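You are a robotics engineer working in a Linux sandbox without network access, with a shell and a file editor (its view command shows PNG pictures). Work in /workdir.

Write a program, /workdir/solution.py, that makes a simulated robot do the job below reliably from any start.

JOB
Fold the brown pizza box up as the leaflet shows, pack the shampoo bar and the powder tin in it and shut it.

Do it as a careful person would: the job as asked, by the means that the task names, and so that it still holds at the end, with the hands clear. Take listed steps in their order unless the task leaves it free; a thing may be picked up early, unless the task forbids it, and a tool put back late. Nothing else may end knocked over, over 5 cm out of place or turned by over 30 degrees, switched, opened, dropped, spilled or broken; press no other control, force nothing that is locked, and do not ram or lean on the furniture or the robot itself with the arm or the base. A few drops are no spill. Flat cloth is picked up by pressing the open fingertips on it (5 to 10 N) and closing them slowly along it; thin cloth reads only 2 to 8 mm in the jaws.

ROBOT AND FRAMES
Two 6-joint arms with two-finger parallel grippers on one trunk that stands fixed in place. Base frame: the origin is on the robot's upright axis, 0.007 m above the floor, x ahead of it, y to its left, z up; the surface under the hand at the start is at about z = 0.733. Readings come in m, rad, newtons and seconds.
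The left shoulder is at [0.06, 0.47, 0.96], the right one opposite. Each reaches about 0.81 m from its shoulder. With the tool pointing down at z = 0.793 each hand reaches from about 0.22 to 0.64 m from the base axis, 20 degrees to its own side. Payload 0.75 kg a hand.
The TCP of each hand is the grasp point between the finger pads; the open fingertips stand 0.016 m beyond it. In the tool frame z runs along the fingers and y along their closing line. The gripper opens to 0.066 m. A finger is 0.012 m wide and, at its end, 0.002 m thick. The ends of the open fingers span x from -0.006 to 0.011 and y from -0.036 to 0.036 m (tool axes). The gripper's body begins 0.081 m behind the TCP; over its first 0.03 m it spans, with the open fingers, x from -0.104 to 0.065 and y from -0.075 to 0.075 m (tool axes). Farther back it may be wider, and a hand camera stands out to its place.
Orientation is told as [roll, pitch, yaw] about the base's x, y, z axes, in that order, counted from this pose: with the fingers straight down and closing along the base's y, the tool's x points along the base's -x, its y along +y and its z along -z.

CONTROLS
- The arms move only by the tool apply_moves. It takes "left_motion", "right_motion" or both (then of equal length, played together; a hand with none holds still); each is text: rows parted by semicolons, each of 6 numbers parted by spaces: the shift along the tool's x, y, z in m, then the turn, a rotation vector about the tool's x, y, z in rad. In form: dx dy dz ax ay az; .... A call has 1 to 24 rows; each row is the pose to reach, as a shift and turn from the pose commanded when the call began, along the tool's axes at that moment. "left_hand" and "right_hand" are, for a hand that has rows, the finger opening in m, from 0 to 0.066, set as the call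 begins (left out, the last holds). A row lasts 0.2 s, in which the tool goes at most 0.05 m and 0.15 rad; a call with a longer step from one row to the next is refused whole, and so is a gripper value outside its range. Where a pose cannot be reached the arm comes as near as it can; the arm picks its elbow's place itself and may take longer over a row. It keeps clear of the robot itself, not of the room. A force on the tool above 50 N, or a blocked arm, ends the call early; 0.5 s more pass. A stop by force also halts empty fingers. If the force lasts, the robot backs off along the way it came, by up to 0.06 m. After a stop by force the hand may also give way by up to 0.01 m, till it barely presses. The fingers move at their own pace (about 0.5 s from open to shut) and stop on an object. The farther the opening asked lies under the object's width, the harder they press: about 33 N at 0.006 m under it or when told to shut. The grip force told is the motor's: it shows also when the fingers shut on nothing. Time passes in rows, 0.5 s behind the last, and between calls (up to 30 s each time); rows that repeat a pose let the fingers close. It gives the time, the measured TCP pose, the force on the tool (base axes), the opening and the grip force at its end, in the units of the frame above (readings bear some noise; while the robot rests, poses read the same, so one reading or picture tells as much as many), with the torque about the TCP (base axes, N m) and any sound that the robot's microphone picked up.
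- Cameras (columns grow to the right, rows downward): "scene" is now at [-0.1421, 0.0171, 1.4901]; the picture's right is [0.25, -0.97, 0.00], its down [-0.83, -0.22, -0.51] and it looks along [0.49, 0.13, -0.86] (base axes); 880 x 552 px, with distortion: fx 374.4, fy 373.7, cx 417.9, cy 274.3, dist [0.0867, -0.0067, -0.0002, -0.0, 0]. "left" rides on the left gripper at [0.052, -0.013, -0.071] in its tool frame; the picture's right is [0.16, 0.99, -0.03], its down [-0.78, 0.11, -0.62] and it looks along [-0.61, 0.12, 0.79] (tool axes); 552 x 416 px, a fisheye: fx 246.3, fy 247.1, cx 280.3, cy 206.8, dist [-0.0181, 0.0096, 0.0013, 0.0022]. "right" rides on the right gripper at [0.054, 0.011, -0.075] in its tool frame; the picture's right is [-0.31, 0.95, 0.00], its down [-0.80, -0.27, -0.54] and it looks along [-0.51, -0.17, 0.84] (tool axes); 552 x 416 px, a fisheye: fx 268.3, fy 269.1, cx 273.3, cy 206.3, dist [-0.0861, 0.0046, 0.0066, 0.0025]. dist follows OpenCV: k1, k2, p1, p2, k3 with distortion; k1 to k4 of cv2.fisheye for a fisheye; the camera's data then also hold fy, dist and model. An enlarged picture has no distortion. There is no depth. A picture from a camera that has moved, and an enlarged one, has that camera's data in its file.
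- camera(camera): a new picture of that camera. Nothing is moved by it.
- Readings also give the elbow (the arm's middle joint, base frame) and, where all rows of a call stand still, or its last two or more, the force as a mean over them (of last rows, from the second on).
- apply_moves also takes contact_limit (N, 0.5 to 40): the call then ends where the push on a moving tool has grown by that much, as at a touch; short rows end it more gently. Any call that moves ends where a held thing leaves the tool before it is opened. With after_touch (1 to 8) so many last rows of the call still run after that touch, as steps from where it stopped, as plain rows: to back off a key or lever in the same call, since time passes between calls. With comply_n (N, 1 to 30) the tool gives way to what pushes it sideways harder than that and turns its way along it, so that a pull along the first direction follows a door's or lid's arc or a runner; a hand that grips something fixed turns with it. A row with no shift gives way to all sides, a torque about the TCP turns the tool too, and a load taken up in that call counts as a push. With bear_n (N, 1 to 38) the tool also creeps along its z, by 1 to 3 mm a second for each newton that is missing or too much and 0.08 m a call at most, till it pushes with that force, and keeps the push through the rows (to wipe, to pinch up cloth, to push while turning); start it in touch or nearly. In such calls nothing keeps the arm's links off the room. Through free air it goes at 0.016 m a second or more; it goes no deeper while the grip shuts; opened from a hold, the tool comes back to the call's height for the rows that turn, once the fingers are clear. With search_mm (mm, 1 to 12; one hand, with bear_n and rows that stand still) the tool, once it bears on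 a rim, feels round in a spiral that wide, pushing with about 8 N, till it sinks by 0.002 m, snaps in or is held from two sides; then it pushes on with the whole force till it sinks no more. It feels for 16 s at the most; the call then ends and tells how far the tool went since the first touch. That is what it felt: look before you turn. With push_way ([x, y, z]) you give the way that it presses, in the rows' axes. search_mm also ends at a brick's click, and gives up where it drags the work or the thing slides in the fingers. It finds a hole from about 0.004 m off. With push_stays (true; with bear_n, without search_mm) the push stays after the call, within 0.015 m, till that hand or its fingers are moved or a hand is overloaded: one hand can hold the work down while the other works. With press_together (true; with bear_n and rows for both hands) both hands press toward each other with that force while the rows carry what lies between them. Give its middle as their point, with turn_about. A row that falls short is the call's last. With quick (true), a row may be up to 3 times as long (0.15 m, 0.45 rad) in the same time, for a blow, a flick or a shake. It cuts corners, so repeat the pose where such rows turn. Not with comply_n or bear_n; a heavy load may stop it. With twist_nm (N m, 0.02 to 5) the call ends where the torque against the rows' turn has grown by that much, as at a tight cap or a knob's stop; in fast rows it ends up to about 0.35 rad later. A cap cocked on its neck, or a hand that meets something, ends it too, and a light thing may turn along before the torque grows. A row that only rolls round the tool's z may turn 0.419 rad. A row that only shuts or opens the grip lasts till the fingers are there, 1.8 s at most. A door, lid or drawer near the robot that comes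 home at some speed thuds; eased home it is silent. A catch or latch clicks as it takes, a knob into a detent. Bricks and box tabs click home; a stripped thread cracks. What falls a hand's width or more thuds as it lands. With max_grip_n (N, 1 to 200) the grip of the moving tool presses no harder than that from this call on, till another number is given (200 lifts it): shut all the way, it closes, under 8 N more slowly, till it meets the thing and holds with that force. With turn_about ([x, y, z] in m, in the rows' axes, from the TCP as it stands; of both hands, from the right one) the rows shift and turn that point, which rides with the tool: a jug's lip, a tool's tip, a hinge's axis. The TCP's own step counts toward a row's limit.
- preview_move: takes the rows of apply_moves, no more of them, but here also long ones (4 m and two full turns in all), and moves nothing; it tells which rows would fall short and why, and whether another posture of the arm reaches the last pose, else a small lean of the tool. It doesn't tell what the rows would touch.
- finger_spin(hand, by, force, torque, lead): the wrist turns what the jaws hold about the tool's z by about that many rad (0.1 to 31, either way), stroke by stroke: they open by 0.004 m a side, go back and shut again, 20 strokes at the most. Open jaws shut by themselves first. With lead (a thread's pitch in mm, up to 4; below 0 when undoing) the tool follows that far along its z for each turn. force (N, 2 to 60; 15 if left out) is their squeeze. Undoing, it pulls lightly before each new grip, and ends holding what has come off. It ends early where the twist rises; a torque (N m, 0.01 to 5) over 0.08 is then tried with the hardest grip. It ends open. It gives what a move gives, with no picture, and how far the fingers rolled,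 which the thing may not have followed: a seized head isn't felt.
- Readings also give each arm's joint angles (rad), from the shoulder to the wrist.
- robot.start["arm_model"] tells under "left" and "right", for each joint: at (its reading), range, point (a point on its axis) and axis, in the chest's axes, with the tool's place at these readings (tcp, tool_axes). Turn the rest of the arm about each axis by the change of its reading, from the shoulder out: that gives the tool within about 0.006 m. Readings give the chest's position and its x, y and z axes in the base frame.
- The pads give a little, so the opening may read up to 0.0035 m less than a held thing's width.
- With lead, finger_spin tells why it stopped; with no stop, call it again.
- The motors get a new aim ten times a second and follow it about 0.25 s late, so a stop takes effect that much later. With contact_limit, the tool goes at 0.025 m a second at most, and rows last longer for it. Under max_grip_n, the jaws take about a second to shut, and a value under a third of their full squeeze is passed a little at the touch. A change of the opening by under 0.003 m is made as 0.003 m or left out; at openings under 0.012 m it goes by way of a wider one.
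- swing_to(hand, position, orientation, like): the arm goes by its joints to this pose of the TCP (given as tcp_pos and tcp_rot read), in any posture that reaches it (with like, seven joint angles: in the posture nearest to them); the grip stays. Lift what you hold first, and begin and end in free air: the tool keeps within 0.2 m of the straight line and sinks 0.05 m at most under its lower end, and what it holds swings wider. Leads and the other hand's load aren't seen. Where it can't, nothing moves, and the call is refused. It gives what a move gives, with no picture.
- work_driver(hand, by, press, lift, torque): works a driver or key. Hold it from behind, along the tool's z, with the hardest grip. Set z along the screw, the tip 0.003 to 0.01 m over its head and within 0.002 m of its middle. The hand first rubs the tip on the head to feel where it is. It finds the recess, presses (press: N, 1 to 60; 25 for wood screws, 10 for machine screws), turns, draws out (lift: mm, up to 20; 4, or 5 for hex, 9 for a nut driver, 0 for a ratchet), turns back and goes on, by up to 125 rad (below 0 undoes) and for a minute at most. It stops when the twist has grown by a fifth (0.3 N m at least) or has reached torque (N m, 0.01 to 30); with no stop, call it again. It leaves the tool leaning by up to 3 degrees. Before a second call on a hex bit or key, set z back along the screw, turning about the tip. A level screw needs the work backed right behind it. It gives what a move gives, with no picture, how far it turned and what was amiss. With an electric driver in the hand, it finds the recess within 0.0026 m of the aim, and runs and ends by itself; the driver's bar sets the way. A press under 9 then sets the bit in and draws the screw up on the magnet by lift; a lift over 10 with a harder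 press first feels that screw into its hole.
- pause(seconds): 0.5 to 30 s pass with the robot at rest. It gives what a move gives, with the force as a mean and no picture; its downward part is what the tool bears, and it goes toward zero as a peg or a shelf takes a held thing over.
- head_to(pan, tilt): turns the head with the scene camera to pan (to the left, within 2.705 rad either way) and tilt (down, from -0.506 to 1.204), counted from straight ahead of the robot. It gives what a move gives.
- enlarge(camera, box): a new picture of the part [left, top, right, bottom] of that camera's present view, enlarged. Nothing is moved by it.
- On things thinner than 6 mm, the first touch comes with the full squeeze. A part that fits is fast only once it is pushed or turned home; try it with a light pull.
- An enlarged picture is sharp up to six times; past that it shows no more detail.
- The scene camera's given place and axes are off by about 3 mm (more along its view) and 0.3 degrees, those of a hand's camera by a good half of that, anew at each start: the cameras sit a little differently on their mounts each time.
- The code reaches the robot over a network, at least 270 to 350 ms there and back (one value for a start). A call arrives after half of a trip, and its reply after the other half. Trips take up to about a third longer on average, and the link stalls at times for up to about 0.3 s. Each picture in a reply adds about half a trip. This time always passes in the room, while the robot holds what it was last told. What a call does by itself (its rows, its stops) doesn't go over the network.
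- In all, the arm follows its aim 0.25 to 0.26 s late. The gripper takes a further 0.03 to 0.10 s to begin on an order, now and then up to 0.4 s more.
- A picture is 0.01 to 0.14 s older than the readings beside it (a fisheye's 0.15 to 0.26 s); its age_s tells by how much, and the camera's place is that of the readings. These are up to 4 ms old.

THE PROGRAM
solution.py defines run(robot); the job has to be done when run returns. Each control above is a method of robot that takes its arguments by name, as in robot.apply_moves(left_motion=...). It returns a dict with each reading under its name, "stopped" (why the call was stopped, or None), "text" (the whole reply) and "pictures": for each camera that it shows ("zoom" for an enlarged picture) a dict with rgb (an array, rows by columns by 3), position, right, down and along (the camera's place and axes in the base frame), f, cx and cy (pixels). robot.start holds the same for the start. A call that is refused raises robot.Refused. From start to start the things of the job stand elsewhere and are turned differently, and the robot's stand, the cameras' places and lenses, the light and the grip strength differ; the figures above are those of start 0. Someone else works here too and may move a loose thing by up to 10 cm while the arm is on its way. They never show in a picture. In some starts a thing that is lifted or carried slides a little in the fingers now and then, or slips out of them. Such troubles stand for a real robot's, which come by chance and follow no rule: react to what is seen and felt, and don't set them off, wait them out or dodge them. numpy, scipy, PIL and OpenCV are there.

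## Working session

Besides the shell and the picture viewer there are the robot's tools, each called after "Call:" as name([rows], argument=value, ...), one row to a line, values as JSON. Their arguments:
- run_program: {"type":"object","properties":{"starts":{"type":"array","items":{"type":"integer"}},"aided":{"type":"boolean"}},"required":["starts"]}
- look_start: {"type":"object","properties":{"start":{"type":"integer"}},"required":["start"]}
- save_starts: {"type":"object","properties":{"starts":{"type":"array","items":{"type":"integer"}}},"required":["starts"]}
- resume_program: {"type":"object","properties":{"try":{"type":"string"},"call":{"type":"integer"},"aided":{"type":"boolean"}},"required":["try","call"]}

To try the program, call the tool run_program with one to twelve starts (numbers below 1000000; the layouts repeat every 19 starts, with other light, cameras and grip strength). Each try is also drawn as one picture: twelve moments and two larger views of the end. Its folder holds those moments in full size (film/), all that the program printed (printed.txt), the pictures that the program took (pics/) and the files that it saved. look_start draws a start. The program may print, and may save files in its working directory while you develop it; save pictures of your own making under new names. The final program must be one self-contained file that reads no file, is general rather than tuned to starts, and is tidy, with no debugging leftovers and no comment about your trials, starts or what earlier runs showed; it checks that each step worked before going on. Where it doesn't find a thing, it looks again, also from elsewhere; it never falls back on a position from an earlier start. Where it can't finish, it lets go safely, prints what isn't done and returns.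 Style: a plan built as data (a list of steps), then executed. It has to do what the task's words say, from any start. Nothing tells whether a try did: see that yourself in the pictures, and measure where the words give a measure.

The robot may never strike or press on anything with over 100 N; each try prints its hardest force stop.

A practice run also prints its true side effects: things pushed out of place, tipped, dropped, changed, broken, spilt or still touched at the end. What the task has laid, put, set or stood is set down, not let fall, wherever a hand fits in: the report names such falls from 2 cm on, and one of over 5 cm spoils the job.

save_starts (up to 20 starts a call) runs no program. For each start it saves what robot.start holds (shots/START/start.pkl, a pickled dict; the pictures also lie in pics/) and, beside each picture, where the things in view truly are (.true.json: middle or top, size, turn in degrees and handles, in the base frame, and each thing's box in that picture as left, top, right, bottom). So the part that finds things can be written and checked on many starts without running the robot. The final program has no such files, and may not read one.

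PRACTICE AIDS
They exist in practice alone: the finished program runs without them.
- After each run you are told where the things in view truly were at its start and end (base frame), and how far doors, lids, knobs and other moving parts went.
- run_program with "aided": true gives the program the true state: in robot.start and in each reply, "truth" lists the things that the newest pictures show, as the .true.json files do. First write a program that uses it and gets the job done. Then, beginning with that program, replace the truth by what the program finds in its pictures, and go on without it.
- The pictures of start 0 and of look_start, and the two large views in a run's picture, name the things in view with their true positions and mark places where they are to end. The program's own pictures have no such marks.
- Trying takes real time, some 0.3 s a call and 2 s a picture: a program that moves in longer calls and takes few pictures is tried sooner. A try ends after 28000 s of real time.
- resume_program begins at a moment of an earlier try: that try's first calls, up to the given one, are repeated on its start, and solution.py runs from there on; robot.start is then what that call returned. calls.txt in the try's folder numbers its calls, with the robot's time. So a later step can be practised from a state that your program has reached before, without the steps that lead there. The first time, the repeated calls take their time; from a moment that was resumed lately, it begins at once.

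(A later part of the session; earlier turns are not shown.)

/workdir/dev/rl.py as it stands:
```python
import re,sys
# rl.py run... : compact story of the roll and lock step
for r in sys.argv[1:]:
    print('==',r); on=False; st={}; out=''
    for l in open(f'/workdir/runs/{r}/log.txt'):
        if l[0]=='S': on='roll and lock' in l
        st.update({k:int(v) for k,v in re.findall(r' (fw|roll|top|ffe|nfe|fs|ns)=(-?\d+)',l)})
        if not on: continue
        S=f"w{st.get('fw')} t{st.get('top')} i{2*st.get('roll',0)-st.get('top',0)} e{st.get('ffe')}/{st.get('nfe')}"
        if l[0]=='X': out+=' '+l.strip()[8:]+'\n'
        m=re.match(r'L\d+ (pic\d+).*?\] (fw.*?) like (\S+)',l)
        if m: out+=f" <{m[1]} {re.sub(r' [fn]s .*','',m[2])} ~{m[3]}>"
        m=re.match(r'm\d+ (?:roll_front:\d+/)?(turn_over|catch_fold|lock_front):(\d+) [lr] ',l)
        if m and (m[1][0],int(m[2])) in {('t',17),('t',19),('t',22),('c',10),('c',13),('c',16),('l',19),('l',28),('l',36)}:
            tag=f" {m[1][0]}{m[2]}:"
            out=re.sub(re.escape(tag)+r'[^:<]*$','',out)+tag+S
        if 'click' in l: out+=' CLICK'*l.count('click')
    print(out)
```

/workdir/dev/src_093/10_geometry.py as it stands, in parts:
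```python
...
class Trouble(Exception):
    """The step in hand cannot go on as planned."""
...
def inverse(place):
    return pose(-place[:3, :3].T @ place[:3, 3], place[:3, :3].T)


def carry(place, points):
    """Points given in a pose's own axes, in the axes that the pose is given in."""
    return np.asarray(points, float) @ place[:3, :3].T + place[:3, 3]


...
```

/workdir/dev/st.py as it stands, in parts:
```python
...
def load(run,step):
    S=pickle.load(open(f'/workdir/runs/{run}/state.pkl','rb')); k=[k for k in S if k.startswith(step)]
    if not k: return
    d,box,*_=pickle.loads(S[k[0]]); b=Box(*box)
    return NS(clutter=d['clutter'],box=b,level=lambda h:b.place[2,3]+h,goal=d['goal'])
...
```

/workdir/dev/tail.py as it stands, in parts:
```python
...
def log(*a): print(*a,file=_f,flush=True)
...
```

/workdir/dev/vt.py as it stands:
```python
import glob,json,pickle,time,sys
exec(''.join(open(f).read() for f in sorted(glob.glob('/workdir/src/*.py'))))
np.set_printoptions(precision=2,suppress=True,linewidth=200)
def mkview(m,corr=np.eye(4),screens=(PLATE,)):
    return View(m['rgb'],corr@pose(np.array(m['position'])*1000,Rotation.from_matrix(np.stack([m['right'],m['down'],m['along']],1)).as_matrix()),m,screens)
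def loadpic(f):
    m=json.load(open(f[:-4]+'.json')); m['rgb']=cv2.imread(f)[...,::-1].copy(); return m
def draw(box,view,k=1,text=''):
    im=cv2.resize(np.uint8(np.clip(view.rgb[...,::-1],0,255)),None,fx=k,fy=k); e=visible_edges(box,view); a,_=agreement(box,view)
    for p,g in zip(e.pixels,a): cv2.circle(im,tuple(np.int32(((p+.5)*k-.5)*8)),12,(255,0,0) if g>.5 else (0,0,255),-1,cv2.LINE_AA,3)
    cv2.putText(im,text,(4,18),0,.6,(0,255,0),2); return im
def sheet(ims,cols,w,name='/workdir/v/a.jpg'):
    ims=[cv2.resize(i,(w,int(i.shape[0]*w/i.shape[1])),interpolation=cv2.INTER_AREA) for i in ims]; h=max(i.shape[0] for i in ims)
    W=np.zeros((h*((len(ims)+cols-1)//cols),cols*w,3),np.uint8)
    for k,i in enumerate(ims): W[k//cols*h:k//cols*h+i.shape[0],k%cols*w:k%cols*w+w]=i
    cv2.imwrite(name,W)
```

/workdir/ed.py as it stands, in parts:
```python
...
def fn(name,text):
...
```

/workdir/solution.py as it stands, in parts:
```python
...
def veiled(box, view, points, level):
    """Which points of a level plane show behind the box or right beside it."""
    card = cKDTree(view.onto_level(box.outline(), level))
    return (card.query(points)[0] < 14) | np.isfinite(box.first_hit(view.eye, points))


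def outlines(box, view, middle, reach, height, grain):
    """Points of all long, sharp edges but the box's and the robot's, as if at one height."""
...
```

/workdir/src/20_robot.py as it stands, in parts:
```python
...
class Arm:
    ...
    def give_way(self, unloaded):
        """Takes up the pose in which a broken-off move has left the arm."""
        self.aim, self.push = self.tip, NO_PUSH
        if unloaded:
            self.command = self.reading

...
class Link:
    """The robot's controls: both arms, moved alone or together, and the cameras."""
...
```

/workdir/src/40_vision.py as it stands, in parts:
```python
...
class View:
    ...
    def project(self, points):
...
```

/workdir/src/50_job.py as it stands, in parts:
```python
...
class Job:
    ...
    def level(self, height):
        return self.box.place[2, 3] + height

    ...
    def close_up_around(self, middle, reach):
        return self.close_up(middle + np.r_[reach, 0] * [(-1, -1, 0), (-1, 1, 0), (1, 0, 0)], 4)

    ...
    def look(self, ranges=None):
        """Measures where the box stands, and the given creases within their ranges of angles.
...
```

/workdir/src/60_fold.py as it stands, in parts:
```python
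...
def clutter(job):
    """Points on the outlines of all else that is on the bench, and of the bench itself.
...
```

```bash
cd /workdir && sed -n '/^def veiled/,/^def [a-np-z]/p' src/4*.py | head -40; python - <<'E'
__name__='x'
exec(open('/workdir/dev/st.py').read())
run='103_start136'; ims=[]
V=pickle.load(open(f'/workdir/runs/{run}/views.pkl','rb'))
fs=sorted(glob.glob(f'/workdir/runs/{run}/pics/*.png'))
S=[l for l in open(f'/workdir/runs/{run}/log.txt') if l[0]=='S']
for prev,step in (('crease the near side','fold the far front ear'),('fold the far front ear','fold the far back ear')):
    job=load(run,step); c=int([l for l in S if prev in l][0].split()[0][1:])
    best=None
    for f in fs:
        n=int(f.split('/')[-1].split('_')[0])
        if c<n<c+14 and 'zoom' in f:
            m=loadpic(f)
            if best is None or m['f']<best['f']: best=m
    v=mkview(best,V[max(V)][0]); im=np.ascontiguousarray(best['rgb'][...,::-1])
    for p in v.project(job.clutter): cv2.circle(im,tuple(np.int32(p)),1,(0,0,255),-1)
    ims.append(im)
sheet(ims,2,760)
E
```

```text
def veiled(box, view, points, level):
    """Which points of a level plane show behind the box or right beside it."""
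    card = cKDTree(view.onto_level(box.outline(), level))
    return (card.query(points)[0] < 14) | np.isfinite(box.first_hit(view.eye, points))


def outlines(box, view, middle, reach, height, grain):
    """Points of all long, sharp edges but the box's and the robot's, as if at one height."""
    light = map_of(view, middle, reach, height, grain).mean(axis=2)
    sharp = np.abs(blurred(light, 0.8) - blurred(light, 1.8)) > 0.02
    cells = np.argwhere(sharp)
    points = middle + np.insert(cells * grain - reach, 2, height, axis=1)
    foreign = ~veiled(box, view, points, middle[2] + height) & view.shows(points - 14 * X)
    sharp[tuple(cells.T)] = foreign
    _, labels, stats, _ = cv2.connectedComponentsWithStats(
        cv2.morphologyEx(np.uint8(sharp), cv2.MORPH_CLOSE, np.ones((3, 3))))
    return points[foreign & (stats[labels[tuple(cells.T)], cv2.CC_STAT_AREA] > 120)]


def find_tray(points, middle):
```

View /workdir/v/a.jpg

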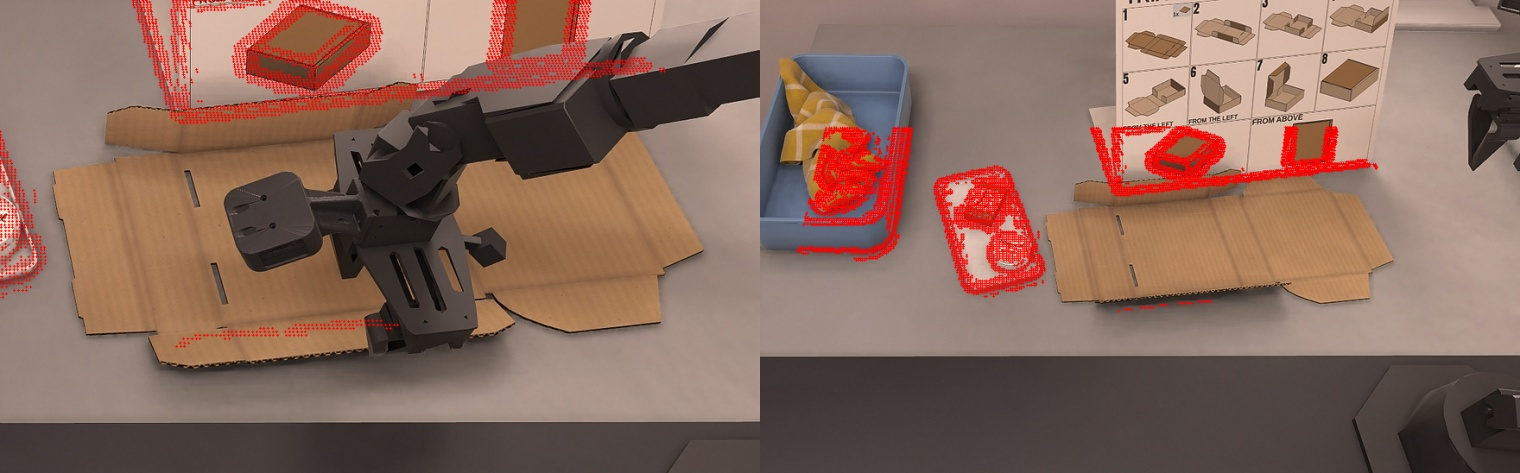

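```bash
cd /workdir && cat > dev/e42.py <<'E'
import sys; sys.path.insert(0,'/workdir')
from ed import *
fn('clutter','''def clutter(job):
    """Points on the outlines of all else that is on the bench, and of the bench itself.

    Those that the box has come to hide beyond its far side or front are kept from the last look.
    """
    middle, reach = np.array([440, -180, job.level(0)]), np.array([201, 480])
    view = job.close_up_around(middle, reach)
    x, y, _ = carry(inverse(job.box.place), job.clutter).T
    hidden = veiled(job.box, view, job.clutter, middle[2]) & (x + np.maximum(y, 0) > 40)
    return np.vstack([outlines(job.box, view, middle, reach, 0, 3), job.clutter[hidden]])
''')
E
python dev/e42.py; cat > dev/x_lock.py <<'E'

_play=Link.play; CH={'n':0,'plan':None,'in':None}
def play(s,*strokes,**k):
    _play(s,*strokes,**k)
    if CH['plan'] is None:
        g=np.random.default_rng(int(s.robot.start['pictures']['scene']['rgb'].sum())+1)
        CH['plan']=[('turn_over',int(g.integers(7,19))) if g.random()<.5 else ('lock_front',int(g.integers(3,10))),('lock_front',int(g.integers(4,14)))]
    f=sys._getframe(1); names=[]
    while f: names.append(f.f_code.co_name); f=f.f_back
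    if CH['plan'] and CH['plan'][0][0] in names:
        CH['n']+=1
        if CH['n']>=CH['plan'][0][1]:
            log('X chaos',CH['plan'].pop(0)); CH['n']=0
            for st in strokes: st.arm.give_way(unloaded=True)
            raise Trouble('X')
Link.play=play
E
python mk.py extra=dev/x_lock.py; sed -n '/^def turn_over/,/^def raise_back_wall/p' src/60_fold.py | grep -n "" | sed -n '17,23p;34,42p' | cut -c1-90
```

```text
17:    job.bends['roll'] = 90
18:    left.move(*(finger(*stage, 3) for stage in np.linspace(start, end, 10)), stride=10)
19:    left.move(finger(90, max(roll + 10, 28), 34), push=job.box.way((0, -2, -1)), stride
20:    press(0, 4)
21:    change_sides(job)
22:    left.move(finger(90, max(roll + 10, 38), 28), push=NO_PUSH, rows=4)
23:    press(6, 10)
34:
35:    left.hop(saddle(wall, 75, WIDE_OPEN, 12), job.level(130), WIDE_OPEN)
36:    left.move(saddle(wall, 36, WIDE_OPEN, 8),
37:              *(saddle(angle, 36, WIDE_OPEN) for angle in np.linspace(wall, 84, 6)), st
38:    left.move(saddle(86, 36, 44), grip=44, rows=3)
39:    left.move(saddle(87, 26, 44), push=-3 * Z, stride=5)
40:    change_sides(job)
41:    left.move(saddle(78, 36, 44), push=NO_PUSH, rows=4)
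42:    left.move(saddle(90, 30, 44), saddle(90, 18, 44), push=-4 * Z, stride=4)
```

Call:
run_program(starts=[115,133,135,125,121,132,136], aided=true)

```text
start 115: the program ran to its end; ended at 1109 s after 584 calls; force stops 0; side effects: none; picture: runs/104_start115/film.png
truly, at the start (base frame, m): brown pizza box middle [0.339, -0.315, 0.747], turned 152.0 degrees; shampoo bar middle [0.501, -0.033, 0.759], turned 137.0 degrees; brown pizza box inside top [0.338, -0.317, 0.749], turned 152.0 degrees; powder tin middle [0.408, -0.048, 0.759], turned 92.0 degrees; brown pizza box back wall middle [0.292, -0.404, 0.747], turned to -0.0 degrees (shut 90.0, open 0.0); brown pizza box right back ear middle [0.199, -0.355, 0.747], turned to 0.0 degrees (shut 90.0, open 0.0); brown pizza box left back ear middle [0.386, -0.453, 0.747], turned to 0.0 degrees (shut 90.0, open 0.0); brown pizza box right side middle [0.246, -0.266, 0.747], turned to -0.0 degrees (shut 90.0, open 0.0); brown pizza box left side middle [0.433, -0.364, 0.747], turned to -0.0 degrees (shut 90.0, open 0.0); brown pizza box lid middle [0.248, -0.489, 0.747], turned to 0.0 degrees (shut 90.0, open 0.0); brown pizza box front wall middle [0.386, -0.226, 0.747], turned to -0.0 degrees (shut 90.0, open 0.0); brown pizza box right lid wing middle [0.162, -0.447, 0.747], turned to 0.0 degrees (shut 90.0, open 0.0); brown pizza box left lid wing middle [0.331, -0.536, 0.747], turned to 0.0 degrees (shut 90.0, open 0.0); brown pizza box wall top middle [0.399, -0.202, 0.747], turned to -0.0 degrees (shut 90.0, open 0.0); brown pizza box right front ear middle [0.293, -0.175, 0.747], turned to -0.0 degrees (shut 90.0, open 0.0); brown pizza box left front ear middle [0.48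, -0.273, 0.747], turned to -0.0 degrees (shut 90.0, open 0.0)
truly, at the end (base frame, m): brown pizza box middle [0.384, -0.253, 0.747], turned -174.0 degrees; shampoo bar middle [0.501, -0.032, 0.759], turned 137.0 degrees; brown pizza box inside top [0.384, -0.254, 0.749], turned -174.0 degrees; powder tin middle [0.408, -0.047, 0.759], turned 92.0 degrees; brown pizza box right lid wing middle [0.312, -0.461, 0.747], turned to 0.2 degrees (shut 90.0, open 0.0); brown pizza box right back ear middle [0.333, -0.337, 0.776], turned to 79.1 degrees (shut 90.0, open 0.0); brown pizza box lid middle [0.406, -0.448, 0.747], turned to 0.0 degrees (shut 90.0, open 0.0); brown pizza box lid flap middle [0.416, -0.538, 0.747], turned to 0.2 degrees (shut 90.0, open 0.0); brown pizza box back wall middle [0.395, -0.353, 0.747], turned to -0.0 degrees (shut 90.0, open 0.0); brown pizza box left back ear middle [0.451, -0.323, 0.775], turned to 80.2 degrees (shut 90.0, open 0.0); brown pizza box left lid wing middle [0.501, -0.44, 0.748], turned to 0.8 degrees (shut 90.0, open 0.0); brown pizza box right side middle [0.298, -0.262, 0.771], turned to 78.4 degrees (shut 90.0, open 0.0); brown pizza box left side middle [0.469, -0.243, 0.771], turned to 80.6 degrees (shut 90.0, open 0.0); brown pizza box right front ear middle [0.317, -0.18, 0.777], turned to 78.2 degrees (shut 90.0, open 0.0); brown pizza box inner wall middle [0.372, -0.146, 0.806], turned to 54.2 degrees (shut 90.0, open 0.0); leaflet middle [0.665, -0.351, 0.879], turned -107.0 degrees
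truly, parts that move: brown pizza box back wall turns from 90 (shut) to 0 (open) degrees: -0 at the start, -2.4 to 0.6 on the way, -0 at the end; brown pizza box right back ear turns from 90 (shut) to 0 (open) degrees: 0 at the start, -14.7 to 153.2 on the way, 79.1 at the end; brown pizza box left back ear turns from 90 (shut) to 0 (open) degrees: 0 at the start, -39 to 154.9 on the way, 80.2 at the end; brown pizza box right side turns from 90 (shut) to 0 (open) degrees: -0 at the start, -0 to 141.7 on the way, 78.4 at the end; brown pizza box left side turns from 90 (shut) to 0 (open) degrees: -0 at the start, -0 to 147.2 on the way, 80.6 at the end; brown pizza box lid turns from 90 (shut) to 0 (open) degrees: 0 at the start, -0.1 to 1 on the way, 0 at the end; brown pizza box front wall turns from 90 (shut) to 0 (open) degrees: -0 at the start, -2.1 to 90.7 on the way, 40 at the end; brown pizza box right lid wing turns from 90 (shut) to 0 (open) degrees: 0 at the start, 0 to 0.2 on the way, 0.2 at the end
Trying to roll and lock the front wall: X.
Trying to roll and lock the front wall: X.
Trying to roll and lock the front wall: the wall has slipped from the left hand.
Trying to roll and lock the front wall: the wall has slipped from the left hand.
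Not done: roll and lock the front wall; raise the back wall; see that the front wall holds; fold the near wing; fold the far wing; crease the far wing; crease the near wing; raise the back wall anew; see that the front wall holds; fold the flap; see that the front wall holds; pack the bar; pack the tin; crease the lid; shut the lid.

start 133: the program ran to its end; ended at 1667 s after 835 calls; force stops 1, the hardest at 50 N; side effects: none; picture: runs/104_start133/film.png
truly, at the start (base frame, m): brown pizza box middle [0.433, -0.114, 0.735], turned 138.0 degrees; shampoo bar middle [0.553, 0.135, 0.748], turned -179.0 degrees; brown pizza box inside top [0.432, -0.115, 0.736], turned 138.0 degrees; powder tin middle [0.465, 0.15, 0.747], turned 108.0 degrees; brown pizza box back wall middle [0.366, -0.189, 0.735], turned to -0.0 degrees (shut 90.0, open 0.0); brown pizza box lid middle [0.303, -0.261, 0.735], turned to 0.0 degrees (shut 90.0, open 0.0); brown pizza box left back ear middle [0.445, -0.258, 0.735], turned to 0.0 degrees (shut 90.0, open 0.0); brown pizza box right back ear middle [0.287, -0.119, 0.735], turned to 0.0 degrees (shut 90.0, open 0.0); brown pizza box left lid wing middle [0.372, -0.326, 0.735], turned to 0.0 degrees (shut 90.0, open 0.0); brown pizza box right lid wing middle [0.229, -0.2, 0.735], turned to 0.0 degrees (shut 90.0, open 0.0); brown pizza box left side middle [0.512, -0.184, 0.735], turned to -0.0 degrees (shut 90.0, open 0.0); brown pizza box right side middle [0.354, -0.043, 0.735], turned to -0.0 degrees (shut 90.0, open 0.0); brown pizza box lid flap middle [0.242, -0.329, 0.735], turned to 0.0 degrees (shut 90.0, open 0.0); brown pizza box front wall middle [0.5, -0.038, 0.735], turned to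 -0.0 degrees (shut 90.0, open 0.0); brown pizza box left front ear middle [0.58, -0.107, 0.735], turned to -0.0 degrees (shut 90.0, open 0.0); brown pizza box wall top middle [0.518, -0.018, 0.735], turned to -0.0 degrees (shut 90.0, open 0.0)
truly, at the end (base frame, m): brown pizza box middle [0.359, -0.03, 0.735], turned -177.0 degrees; shampoo bar middle [0.337, -0.036, 0.747], turned 93.0 degrees; brown pizza box inside top [0.359, -0.032, 0.736], turned -177.0 degrees; powder tin middle [0.395, -0.064, 0.746], turned 126.0 degrees
truly, parts that move: brown pizza box back wall turns from 90 (shut) to 0 (open) degrees: -0 at the start, -2.5 to 90.5 on the way, 87.5 at the end; brown pizza box lid turns from 90 (shut) to 0 (open) degrees: 0 at the start, -0.6 to 94.7 on the way, 94.7 at the end; brown pizza box left back ear turns from 90 (shut) to 0 (open) degrees: 0 at the start, -15.7 to 154.6 on the way, 89.4 at the end; brown pizza box right back ear turns from 90 (shut) to 0 (open) degrees: 0 at the start, -14.1 to 154.3 on the way, 89.4 at the end; brown pizza box left lid wing turns from 90 (shut) to 0 (open) degrees: 0 at the start, -0.5 to 165.6 on the way, 91.7 at the end; brown pizza box right lid wing turns from 90 (shut) to 0 (open) degrees: 0 at the start, 0 to 164.5 on the way, 90.7 at the end; brown pizza box left side turns from 90 (shut) to 0 (open) degrees: -0 at the start, -0 to 141.9 on the way, 89.8 at the end; brown pizza box right side turns from 90 (shut) to 0 (open) degrees: -0 at the start, -0 to 140.3 on the way, 89.8 at the end
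Trying to raise the near side: stopped in row 1 (right hand): the force on the tool passed its limit at 50 N (the readings are from after the stop); the commanded pose is now the measured one.
Trying to roll and lock the front wall: X.
Trying to roll and lock the front wall: X.
The box is folded, packed and shut.

start 135: the program ran to its end; ended at 1649 s after 836 calls; force stops 0; side effects: none; picture: runs/104_start135/film.png
truly, at the start (base frame, m): brown pizza box middle [0.41, -0.067, 0.741], turned 177.0 degrees; shampoo bar middle [0.423, 0.24, 0.754], turned 81.0 degrees; brown pizza box inside top [0.41, -0.069, 0.742], turned 177.0 degrees; powder tin middle [0.528, 0.192, 0.752], turned -56.0 degrees; goods tray middle [0.478, 0.224, 0.745], turned -106.0 degrees; brown pizza box right back ear middle [0.299, -0.161, 0.741], turned to 0.0 degrees (shut 90.0, open 0.0); brown pizza box right side middle [0.304, -0.061, 0.741], turned to -0.0 degrees (shut 90.0, open 0.0); brown pizza box back wall middle [0.404, -0.167, 0.741], turned to -0.0 degrees (shut 90.0, open 0.0); brown pizza box right lid wing middle [0.304, -0.26, 0.741], turned to 0.0 degrees (shut 90.0, open 0.0); brown pizza box lid middle [0.399, -0.263, 0.741], turned to 0.0 degrees (shut 90.0, open 0.0); laundry tub middle [0.564, 0.444, 0.783], turned -90.0 degrees; brown pizza box right front ear middle [0.31, 0.041, 0.741], turned to -0.0 degrees (shut 90.0, open 0.0); brown pizza box front wall middle [0.416, 0.034, 0.741], turned to -0.0 degrees (shut 90.0, open 0.0); brown pizza box inner wall middle [0.419, 0.088, 0.741], turned to 0.0 degrees (shut 90.0, open 0.0); brown pizza box left back ear middle [0.51, -0.173, 0.741], turned to 0.0 degrees (shut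 90.0, open 0.0); brown pizza box left side middle [0.515, -0.073, 0.741], turned to -0.0 degrees (shut 90.0, open 0.0)
truly, at the end (base frame, m): brown pizza box middle [0.367, -0.041, 0.741], turned -176.0 degrees; shampoo bar middle [0.343, -0.023, 0.753], turned 93.0 degrees; brown pizza box inside top [0.367, -0.043, 0.742], turned -176.0 degrees; powder tin middle [0.403, -0.068, 0.752], turned -51.0 degrees; laundry tub middle [0.564, 0.444, 0.783], turned -90.0 degrees; checked towel middle [0.588, 0.465, 0.766], its own corners [[0.5, 0.453, 0.744], [0.562, 0.376, 0.755], [0.712, 0.522, 0.809], [0.506, 0.431, 0.802]], 18% lying open; teal t-shirt middle [0.558, -0.74, 0.775], its own corners (two of the hem, then the upper outer ends) [[0.572, -0.822, 0.745], [0.554, -0.753, 0.745], [0.662, -0.693, 0.744], [0.484, -0.797, 0.744]], the middle of its top edge [0.583, -0.662, 0.749], 19% lying open; goods tray middle [0.478, 0.224, 0.745], turned -106.0 degrees
truly, parts that move: brown pizza box right back ear turns from 90 (shut) to 0 (open) degrees: 0 at the start, -3.5 to 154.3 on the way, 89.4 at the end; brown pizza box right side turns from 90 (shut) to 0 (open) degrees: -0 at the start, -0 to 135.4 on the way, 89.5 at the end; brown pizza box back wall turns from 90 (shut) to 0 (open) degrees: -0 at the start, -2.4 to 90.6 on the way, 87.5 at the end; brown pizza box right lid wing turns from 90 (shut) to 0 (open) degrees: 0 at the start, 0 to 165.5 on the way, 90.6 at the end; brown pizza box lid turns from 90 (shut) to 0 (open) degrees: 0 at the start, -0.1 to 94.3 on the way, 94.3 at the end; brown pizza box right front ear turns from 90 (shut) to 0 (open) degrees: -0 at the start, -3.5 to 150.8 on the way, 89.6 at the end; brown pizza box front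 wall turns from 90 (shut) to 0 (open) degrees: -0 at the start, -2.5 to 90.7 on the way, 89.4 at the end; brown pizza box inner wall turns from 90 (shut) to 0 (open) degrees: 0 at the start, 0 to 109.9 on the way, 87.4 at the end
Trying to roll and lock the front wall: X.
Trying to roll and lock the front wall: X.
The box is folded, packed and shut.

start 125: the program ran to its end; ended at 1747 s after 886 calls; force stops 0; side effects: none; picture: runs/104_start125/film.png
truly, at the start (base frame, m): brown pizza box middle [0.347, -0.2, 0.75], turned -172.0 degrees; shampoo bar middle [0.338, 0.121, 0.763], turned -148.0 degrees; brown pizza box inside top [0.347, -0.202, 0.752], turned -172.0 degrees; powder tin middle [0.41, 0.182, 0.763], turned 169.0 degrees; brown pizza box front wall middle [0.333, -0.1, 0.75], turned to -0.0 degrees (shut 90.0, open 0.0); brown pizza box wall top middle [0.329, -0.073, 0.75], turned to -0.0 degrees (shut 90.0, open 0.0); brown pizza box right side middle [0.242, -0.215, 0.75], turned to -0.0 degrees (shut 90.0, open 0.0); brown pizza box right front ear middle [0.228, -0.113, 0.75], turned to -0.0 degrees (shut 90.0, open 0.0); brown pizza box inner wall middle [0.325, -0.046, 0.75], turned to 0.0 degrees (shut 90.0, open 0.0); goods tray middle [0.375, 0.136, 0.754], turned -56.0 degrees; brown pizza box left side middle [0.452, -0.185, 0.75], turned to -0.0 degrees (shut 90.0, open 0.0); brown pizza box left front ear middle [0.437, -0.084, 0.75], turned to -0.0 degrees (shut 90.0, open 0.0); brown pizza box back wall middle [0.361, -0.3, 0.75], turned to -0.0 degrees (shut 90.0, open 0.0); brown pizza box right back ear middle [0.257, -0.314, 0.75], turned to 0.0 degrees (shut 90.0, open 0.0); brown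 pizza box left back ear middle [0.465, -0.285, 0.75], turned to 0.0 degrees (shut 90.0, open 0.0); leaflet middle [0.618, -0.114, 0.882], turned -85.0 degrees
truly, at the end (base frame, m): brown pizza box middle [0.365, -0.068, 0.75], turned -177.0 degrees; shampoo bar middle [0.392, -0.059, 0.762], turned -87.0 degrees; brown pizza box inside top [0.365, -0.07, 0.752], turned -177.0 degrees; powder tin middle [0.337, -0.066, 0.763], turned 173.0 degrees; laundry tub middle [0.544, 0.37, 0.795], turned -86.0 degrees; checked towel middle [0.565, 0.395, 0.776], its own corners [[0.47, 0.371, 0.754], [0.548, 0.296, 0.762], [0.689, 0.479, 0.786], [0.507, 0.347, 0.811]], 20% lying open; brown pizza box right back ear middle [0.314, -0.144, 0.775], turned to 89.4 degrees (shut 90.0, open 0.0); brown pizza box back wall middle [0.369, -0.145, 0.775], turned to 87.5 degrees (shut 90.0, open 0.0)
truly, parts that move: brown pizza box front wall turns from 90 (shut) to 0 (open) degrees: -0 at the start, -2.7 to 90.8 on the way, 89.4 at the end; brown pizza box wall top turns from 90 (shut) to 0 (open) degrees: -0 at the start, -1.4 to 97 on the way, 91.4 at the end; brown pizza box right side turns from 90 (shut) to 0 (open) degrees: -0 at the start, -0 to 141.5 on the way, 89.7 at the end; brown pizza box right front ear turns from 90 (shut) to 0 (open) degrees: -0 at the start, -14 to 150.6 on the way, 89.6 at the end; brown pizza box inner wall turns from 90 (shut) to 0 (open) degrees: 0 at the start, 0 to 113.2 on the way, 87.8 at the end; brown pizza box left side turns from 90 (shut) to 0 (open) degrees: -0 at the start, -0 to 138.7 on the way, 89.7 at the end; brown pizza box left front ear turns from 90 (shut) to 0 (open) degrees: -0 at the start, -12.7 to 153.6 on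 the way, 89.6 at the end; brown pizza box back wall turns from 90 (shut) to 0 (open) degrees: -0 at the start, -2 to 90.5 on the way, 87.5 at the end
Trying to roll and lock the front wall: X.
Trying to roll and lock the front wall: X.
Trying to roll and lock the front wall: the box is not to be made out.
Trying to crease the far wing: the check did not pass.
The box is folded, packed and shut.

start 121: the program ran to its end; ended at 1783 s after 873 calls; force stops 0; side effects: none; picture: runs/104_start121/film.png
truly, at the start (base frame, m): brown pizza box middle [0.335, -0.117, 0.737], turned -166.0 degrees; shampoo bar middle [0.417, 0.14, 0.749], turned 120.0 degrees; brown pizza box inside top [0.335, -0.118, 0.739], turned -166.0 degrees; powder tin middle [0.512, 0.115, 0.749], turned 125.0 degrees; goods tray middle [0.463, 0.139, 0.742], turned -92.0 degrees; brown pizza box inner wall middle [0.299, 0.034, 0.737], turned to 0.0 degrees (shut 90.0, open 0.0); brown pizza box left front ear middle [0.414, 0.008, 0.737], turned to -0.0 degrees (shut 90.0, open 0.0); brown pizza box wall top middle [0.305, 0.008, 0.737], turned to -0.0 degrees (shut 90.0, open 0.0); brown pizza box front wall middle [0.311, -0.019, 0.737], turned to -0.0 degrees (shut 90.0, open 0.0); brown pizza box right side middle [0.232, -0.141, 0.737], turned to -0.0 degrees (shut 90.0, open 0.0); brown pizza box right front ear middle [0.208, -0.042, 0.737], turned to -0.0 degrees (shut 90.0, open 0.0); brown pizza box right back ear middle [0.256, -0.239, 0.737], turned to 0.0 degrees (shut 90.0, open 0.0); brown pizza box back wall middle [0.359, -0.215, 0.737], turned to -0.0 degrees (shut 90.0, open 0.0); laundry tub middle [0.624, 0.332, 0.778], turned -99.0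 degrees; brown pizza box left side middle [0.438, -0.092, 0.737], turned to -0.0 degrees (shut 90.0, open 0.0); checked towel middle [0.651, 0.353, 0.762], its own corners [[0.562, 0.344, 0.74], [0.614, 0.261, 0.754], [0.77, 0.411, 0.79], [0.607, 0.306, 0.768]], 19% lying open
truly, at the end (base frame, m): brown pizza box middle [0.358, -0.033, 0.737], turned 176.0 degrees; shampoo bar middle [0.335, -0.02, 0.748], turned 86.0 degrees; brown pizza box inside top [0.358, -0.035, 0.739], turned 176.0 degrees; powder tin middle [0.395, -0.068, 0.748], turned 138.0 degrees; leaflet middle [0.612, -0.31, 0.868], turned -106.0 degrees; teal t-shirt middle [0.438, -0.838, 0.771], its own corners (two of the hem, then the upper outer ends) [[0.439, -0.921, 0.742], [0.432, -0.85, 0.741], [0.547, -0.807, 0.741], [0.355, -0.883, 0.741]], the middle of its top edge [0.474, -0.765, 0.745], 19% lying open
truly, parts that move: brown pizza box inner wall turns from 90 (shut) to 0 (open) degrees: 0 at the start, 0 to 115.8 on the way, 87.1 at the end; brown pizza box left front ear turns from 90 (shut) to 0 (open) degrees: -0 at the start, -33.4 to 153.9 on the way, 89.6 at the end; brown pizza box wall top turns from 90 (shut) to 0 (open) degrees: -0 at the start, -0.7 to 98.3 on the way, 92 at the end; brown pizza box front wall turns from 90 (shut) to 0 (open) degrees: -0 at the start, -2.9 to 90.8 on the way, 89.4 at the end; brown pizza box right side turns from 90 (shut) to 0 (open) degrees: -0 at the start, -0 to 141.7 on the way, 89.7 at the end; brown pizza box right front ear turns from 90 (shut) to 0 (open) degrees: -0 at the start, -14.3 to 151.2 on the way, 89.6 at the end; brown pizza box right back ear turns from 90 (shut) to 0 (open) degrees: 0 at the start, -14.3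 to 153.6 on the way, 89.4 at the end; brown pizza box back wall turns from 90 (shut) to 0 (open) degrees: -0 at the start, -2.5 to 90.5 on the way, 87.5 at the end
Trying to roll and lock the front wall: X.
Trying to roll and lock the front wall: X.
Trying to roll and lock the front wall: the wall has slipped from the left hand.
The box is folded, packed and shut.

start 132: the program ran to its end; ended at 1159 s after 589 calls; force stops 0; side effects: none; picture: runs/104_start132/film.png
truly, at the start (base frame, m): brown pizza box middle [0.345, -0.057, 0.734], turned -154.0 degrees; shampoo bar middle [0.299, 0.353, 0.747], turned -17.0 degrees; brown pizza box inside top [0.346, -0.059, 0.736], turned -154.0 degrees; powder tin middle [0.415, 0.307, 0.747], turned 126.0 degrees; brown pizza box right side middle [0.25, -0.103, 0.734], turned to -0.0 degrees (shut 90.0, open 0.0); brown pizza box front wall middle [0.301, 0.034, 0.734], turned to -0.0 degrees (shut 90.0, open 0.0); brown pizza box right front ear middle [0.206, -0.011, 0.734], turned to -0.0 degrees (shut 90.0, open 0.0); brown pizza box wall top middle [0.289, 0.058, 0.734], turned to -0.0 degrees (shut 90.0, open 0.0); goods tray middle [0.35, 0.326, 0.739], turned -100.0 degrees; brown pizza box inner wall middle [0.278, 0.083, 0.734], turned to 0.0 degrees (shut 90.0, open 0.0); brown pizza box back wall middle [0.389, -0.148, 0.734], turned to -0.0 degrees (shut 90.0, open 0.0); brown pizza box right back ear middle [0.294, -0.193, 0.734], turned to 0.0 degrees (shut 90.0, open 0.0); brown pizza box left side middle [0.44, -0.011, 0.734], turned to -0.0 degrees (shut 90.0, open 0.0); brown pizza box left front ear middle [0.395, 0.081, 0.734], turned to -0.0 degrees (shut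 90.0, open 0.0); brown pizza box left back ear middle [0.484, -0.101, 0.734], turned to 0.0 degrees (shut 90.0, open 0.0); brown pizza box lid middle [0.431, -0.234, 0.734], turned to 0.0 degrees (shut 90.0, open 0.0)
truly, at the end (base frame, m): brown pizza box middle [0.378, -0.159, 0.734], turned 178.0 degrees; shampoo bar middle [0.299, 0.353, 0.747], turned -17.0 degrees; brown pizza box inside top [0.378, -0.161, 0.736], turned 178.0 degrees; powder tin middle [0.415, 0.307, 0.747], turned 126.0 degrees; brown pizza box lid flap middle [0.369, -0.446, 0.734], turned to 0.1 degrees (shut 90.0, open 0.0); laundry tub middle [0.483, 0.549, 0.774], turned -77.0 degrees; brown pizza box right lid wing middle [0.277, -0.356, 0.734], turned to 0.1 degrees (shut 90.0, open 0.0); checked towel middle [0.5, 0.581, 0.764], its own corners [[0.415, 0.548, 0.737], [0.496, 0.474, 0.749], [0.605, 0.696, 0.824], [0.437, 0.527, 0.798]], 17% lying open; brown pizza box lid middle [0.372, -0.356, 0.734], turned to 0.0 degrees (shut 90.0, open 0.0); goods tray middle [0.35, 0.326, 0.739], turned -100.0 degrees; brown pizza box left lid wing middle [0.467, -0.361, 0.734], turned to 0.4 degrees (shut 90.0, open 0.0); brown pizza box right back ear middle [0.314, -0.238, 0.763], turned to 73.3 degrees (shut 90.0, open 0.0); brown pizza box back wall middle [0.375, -0.26, 0.734], turned to -0.0 degrees (shut 90.0, open 0.0); brown pizza box left back ear middle [0.435, -0.239, 0.763], turned to 80.1 degrees (shut 90.0, open 0.0); brown pizza box right side middle [0.291, -0.157, 0.758], turned to 76.6 degrees (shut 90.0, open 0.0)
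truly, parts that move: brown pizza box right side turns from 90 (shut) to 0 (open) degrees: -0 at the start, -0 to 137.4 on the way, 76.6 at the end; brown pizza box front wall turns from 90 (shut) to 0 (open) degrees: -0 at the start, -2.5 to 90.8 on the way, 44.3 at the end; brown pizza box right front ear turns from 90 (shut) to 0 (open) degrees: -0 at the start, -7.2 to 148.5 on the way, 78.3 at the end; brown pizza box wall top turns from 90 (shut) to 0 (open) degrees: -0 at the start, -0 to 97.7 on the way, 57.4 at the end; brown pizza box inner wall turns from 90 (shut) to 0 (open) degrees: 0 at the start, 0 to 31.4 on the way, 15 at the end; brown pizza box back wall turns from 90 (shut) to 0 (open) degrees: -0 at the start, -2.6 to 0.6 on the way, -0 at the end; brown pizza box right back ear turns from 90 (shut) to 0 (open) degrees: 0 at the start, -7.1 to 154 on the way, 73.3 at the end; brown pizza box left side turns from 90 (shut) to 0 (open) degrees: -0 at the start, -0 to 141.9 on the way, 79.4 at the end
Trying to roll and lock the front wall: X.
Trying to roll and lock the front wall: X.
Trying to roll and lock the front wall: the wall has slipped from the left hand.
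Trying to roll and lock the front wall: the wall has slipped from the left hand.
Not done: roll and lock the front wall; raise the back wall; see that the front wall holds; fold the near wing; fold the far wing; crease the far wing; crease the near wing; raise the back wall anew; see that the front wall holds; fold the flap; see that the front wall holds; pack the bar; pack the tin; crease the lid; shut the lid.

start 136: the program ran to its end; ended at 1659 s after 815 calls; force stops 1, the hardest at 50 N; side effects: none; picture: runs/104_start136/film.png
truly, at the start (base frame, m): brown pizza box middle [0.338, -0.251, 0.735], turned 169.0 degrees; shampoo bar middle [0.469, 0.029, 0.747], turned -21.0 degrees; brown pizza box inside top [0.338, -0.253, 0.736], turned 169.0 degrees; powder tin middle [0.381, -0.008, 0.746], turned -105.0 degrees; goods tray middle [0.431, 0.026, 0.739], turned 106.0 degrees; brown pizza box inner wall middle [0.368, -0.099, 0.735], turned to 0.0 degrees (shut 90.0, open 0.0); leaflet middle [0.622, -0.367, 0.866], turned -82.0 degrees; brown pizza box left lid wing middle [0.394, -0.465, 0.735], turned to 0.0 degrees (shut 90.0, open 0.0); brown pizza box left back ear middle [0.423, -0.37, 0.735], turned to 0.0 degrees (shut 90.0, open 0.0); brown pizza box wall top middle [0.363, -0.126, 0.735], turned to -0.0 degrees (shut 90.0, open 0.0); brown pizza box lid middle [0.301, -0.444, 0.735], turned to 0.0 degrees (shut 90.0, open 0.0); brown pizza box back wall middle [0.319, -0.35, 0.735], turned to -0.0 degrees (shut 90.0, open 0.0); brown pizza box front wall middle [0.358, -0.152, 0.735], turned to -0.0 degrees (shut 90.0, open 0.0); brown pizza box right front ear middle [0.255, -0.131, 0.735], turned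 to -0.0 degrees (shut 90.0, open 0.0); brown pizza box left side middle [0.442, -0.272, 0.735], turned to -0.0 degrees (shut 90.0, open 0.0); brown pizza box lid flap middle [0.283, -0.533, 0.735], turned to 0.0 degrees (shut 90.0, open 0.0)
truly, at the end (base frame, m): brown pizza box middle [0.358, -0.146, 0.735], turned 174.0 degrees; shampoo bar middle [0.34, -0.138, 0.746], turned -94.0 degrees; brown pizza box inside top [0.357, -0.147, 0.736], turned 174.0 degrees; powder tin middle [0.393, -0.165, 0.746], turned -81.0 degrees; brown pizza box back wall middle [0.349, -0.223, 0.759], turned to 87.6 degrees (shut 90.0, open 0.0); brown pizza box right back ear middle [0.295, -0.213, 0.759], turned to 89.4 degrees (shut 90.0, open 0.0); brown pizza box left back ear middle [0.404, -0.225, 0.759], turned to 89.4 degrees (shut 90.0, open 0.0); leaflet middle [0.622, -0.367, 0.866], turned -82.0 degrees; brown pizza box lid middle [0.357, -0.153, 0.78], turned to 94.7 degrees (shut 90.0, open 0.0); checked towel middle [0.585, 0.288, 0.763], its own corners [[0.5, 0.272, 0.738], [0.553, 0.192, 0.755], [0.714, 0.371, 0.819], [0.537, 0.242, 0.776]], 17% lying open; laundry tub middle [0.561, 0.265, 0.774], turned -91.0 degrees
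truly, parts that move: brown pizza box inner wall turns from 90 (shut) to 0 (open) degrees: 0 at the start, 0 to 110.3 on the way, 87.2 at the end; brown pizza box left lid wing turns from 90 (shut) to 0 (open) degrees: 0 at the start, -0.1 to 164.6 on the way, 92.1 at the end; brown pizza box left back ear turns from 90 (shut) to 0 (open) degrees: 0 at the start, -16.9 to 154.2 on the way, 89.4 at the end; brown pizza box wall top turns from 90 (shut) to 0 (open) degrees: -0 at the start, -0 to 97.6 on the way, 92 at the end; brown pizza box lid turns from 90 (shut) to 0 (open) degrees: 0 at the start, -0.1 to 94.7 on the way, 94.7 at the end; brown pizza box back wall turns from 90 (shut) to 0 (open) degrees: -0 at the start, -2.5 to 90.5 on the way, 87.6 at the end; brown pizza box front wall turns from 90 (shut) to 0 (open) degrees: -0 at the start, -2.7 to 90.8 on the way, 89.4 at the end; brown pizza box right front ear turns from 90 (shut) to 0 (open) degrees: -0 at the start, -15.5 to 148.7 on the way, 89.6 at the end
Trying to raise the near side: stopped in row 1 (right hand): the force on the tool passed its limit at 50 N (the readings are from after the stop); the commanded pose is now the measured one.
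Trying to roll and lock the front wall: X.
Trying to roll and lock the front wall: X.
The box is folded, packed and shut.
```

```bash
cd /workdir && sed -i 's/<{m\[1\]} /</; s/ e{st.get(.ffe.)}\/{st.get(.nfe.)}"/"+(f" e{st.get(chr(102)*2+chr(101))}\/{st.get(chr(110)+chr(102)+chr(101))}" if max(st.get("ffe",0),st.get("nfe",0))>105 else "")/' dev/rl.py; python dev/rl.py 104_start{115,132,121,125,133,135,136} | sed 's/fw //g; s/ roll / r/g'; for s in 133 136; do grep -B4 "STOP.*force" runs/104_start$s/log.txt | sed "s, r\[[^]]*\],,g; s/raise_side:6.//" | cut -c1-130; echo; done
```

```text
== 104_start115
 <36/39 r3/1 ~0.94> t17:w90 t7 i5 t19:w85 t77 i13 t22:w87 t94 i8 <88/87 ~0.96> l19:w87 t95 i17 ('lock_front', 5)
 <51/50 r34/31 ~0.92> <50/49 r34/31 ~0.90> t17:w81 t66 i6 t19:w79 t93 i11 t22:w80 t90 i18 <82/81 ~0.97> l19:w82 t83 i37 ('lock_front', 5)
 <52/51 r38/37 ~0.95> <50/50 r40/37 ~0.93> t17:w81 t65 i17 t19:w79 t84 i30 t22:w52 t88 i28 <52/53 ~0.94> <52/51 r38/37 ~0.94> <50/50 r40/37 ~0.95> c10:w72 t52 i16 c13:w48 t61 i35 c16:w31 t22 i94 <29/28 ~0.70>
== 104_start132
 <38/41 r3/1 ~0.89> t17:w91 t9 i7 t19:w88 t71 i13 t22:w89 t96 i10 ('turn_over', 17)
 <51/51 r32/29 ~0.85> <50/50 r34/29 ~0.93> t17:w84 t64 i2 t19:w80 t95 i9 t22:w82 t93 i13 <84/83 ~0.95> l19:w84 t88 i28 ('lock_front', 8)
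 <53/52 r40/36 ~0.86> <52/51 r38/36 ~0.84> t17:w80 t65 i15 t19:w81 t85 i27 t22:w30 t76 i20 <28/30 ~0.78> <43/41 r37/36 ~0.93> <41/41 r39/36 ~0.94> t17:w84 t63 i15 t19:w81 t85 i29 t22:w32 t87 i23 <36/34 ~0.81>
== 104_start121
 <37/40 r4/1 ~0.93> t17:w91 t9 i7 t19:w88 t80 i12 ('turn_over', 8)
 <52/51 r29/25 ~0.91> <52/49 r27/25 ~0.86> t17:w86 t58 i2 t19:w80 t92 i10 t22:w86 t94 i12 <88/87 ~0.91> l19:w88 t98 i14 ('lock_front', 10)
 <52/51 r45/43 ~0.84> <50/50 r45/43 ~0.81> c10:w75 t50 i28 c13:w59 t44 i54 c16:w56 t7 i101 <46/50 ~0.79> <46/48 r43/42 ~0.87> <44/48 r44/42 ~0.90> c10:w81 t30 i66 c13:w83 t29 i71 c16:w89 t34 i82 <85/87 ~0.75> l19:w89 t44 i86 l28:w90 t78 i102 <89/89 r62/90 ~0.94>
== 104_start125
 <38/41 r3/1 ~0.93> t17:w91 t11 i9 t19:w82 t87 i11 t22:w87 t95 i11 ('turn_over', 17)
 <50/51 r33/29 ~0.93> <50/49 r33/29 ~0.92> t17:w89 t64 i2 t19:w80 t93 i13 t22:w80 t90 i18 <82/82 ~0.96> l19:w83 t87 i29 ('lock_front', 10)
 <52/51 r44/42 ~0.87> <51/50 r44/42 ~0.82> c10:w77 t49 i29 c13:w62 t43 i55 c16:w55 t-1 i109 <51/51 r40/40 ~0.93> <48/50 r41/40 ~0.85> c10:w86 t23 i63 c13:w86 t26 i74 c16:w90 t31 i83 <88/88 ~0.78> l19:w88 t42 i86 l28:w90 t82 i98 <90/89 r90/90 ~0.93>
== 104_start133
 <37/40 r3/1 ~0.90> t17:w91 t10 i8 t19:w91 t73 i13 t22:w89 t97 i9 <89/89 ~0.96> l19:w89 t98 i14 ('lock_front', 9)
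 <53/52 r40/36 ~0.88> <49/50 r40/36 ~0.95> t17:w83 t65 i15 t19:w83 t87 i25 t22:w83 t87 i29 <93/85 ~0.94> l19:w87 t91 i33 ('lock_front', 10)
 <53/52 r46/44 ~0.87> <51/51 r46/44 ~0.82> c10:w83 t54 i28 c13:w84 t58 i38 c16:w86 t74 i42 <90/86 ~0.86> l19:w90 t83 i41 l28:w90 t83 i97 <90/89 r75/90 ~0.96>
== 104_start135
 <16/20 r4/1 ~0.50> t17:w91 t9 i7 t19:w86 t69 i15 t22:w90 t75 i23 <90/90 ~0.92> ('lock_front', 4)
 <51/52 r33/30 ~0.94> <40/37 r31/30 ~0.83> t17:w86 t56 i10 t19:w80 t81 i19 t22:w84 t91 i21 <78/84 ~0.92> l19:w84 t90 i26 ('lock_front', 5)
 <51/52 r36/32 ~0.93> <40/38 r34/32 ~0.85> t17:w82 t61 i11 t19:w81 t81 i19 t22:w82 t89 i23 <81/83 ~0.93> l19:w82 t88 i28 l28:w89 t70 i110 CLICK CLICK <90/89 r95/90 ~0.92>
== 104_start136
 <36/40 r3/1 ~0.92> t17:w91 t10 i10 t19:w89 t69 i13 ('turn_over', 9)
 <50/51 r27/23 ~0.94> <50/49 r25/23 ~0.91> t17:w87 t53 i1 t19:w78 t90 i10 t22:w82 t94 i12 <92/83 ~0.94> l19:w84 t89 i25 ('lock_front', 8)
 <52/52 r39/36 ~0.86> <50/50 r39/36 ~0.81> t17:w87 t62 i14 t19:w81 t84 i30 t22:w82 t84 i32 <81/82 ~0.94> l19:w84 t86 i30 l28:w90 t70 i110 CLICK CLICK <92/89 r90/90 ~0.90>
m194 pry:21 r [-103 -1.1 2.8] e[-1.1 0 -0.2] w49.0 F[1 3 10]
m195 pry:22 r [-103 -1.1 2.8] e[-1.1 0 -0.2] w49.0 F[1 4 9]
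m196 pry:26 r [-95.1 -1.1 18.7] e[0.5 0 -0.7] w45.4 F[-12 -10 21] ns=62
m197 pry:29 r [-96.6 1.6 15.8] e[-0.2 2.6 0.4] w42.2 F[2 2 5] ns=50 box[407 -186 735 172]
m198 pry:33 r [-95.3 2.8 16.8] e[1.4 3.8 1.3] w49.0 F[1 0 0] ns=29 box[409 -186 735 172] STOP stopped in row 1 (right hand): the f

m183 pry:21 r [-104.1 1.4 3 ] e[-1.4 0.2 0 ] w48.4 F[-2 -3 17]
m184 pry:22 r [-104 1.4 3 ] e[-1.3 0.2 0 ] w48.4 F[-3 -3 16]
m185 pry:26 r [-96.1 0.8 18.3] e[0.5 -0.4 -0.9] w45.2 F[-10 -8 27] ns=61
m186 pry:29 r [-95.4 3.6 15.8] e[2.1 2.4 0.5] w42.0 F[1 1 8] ns=49 box[383 -250 735 -174]
m187 pry:33 r [-95.7 3.9 17.1] e[2.2 2.7 1.6] w46.1 F[-3 -2 2] ns=28 box[385 -250 735 -174] STOP stopped in row 1 (right hand): th
```

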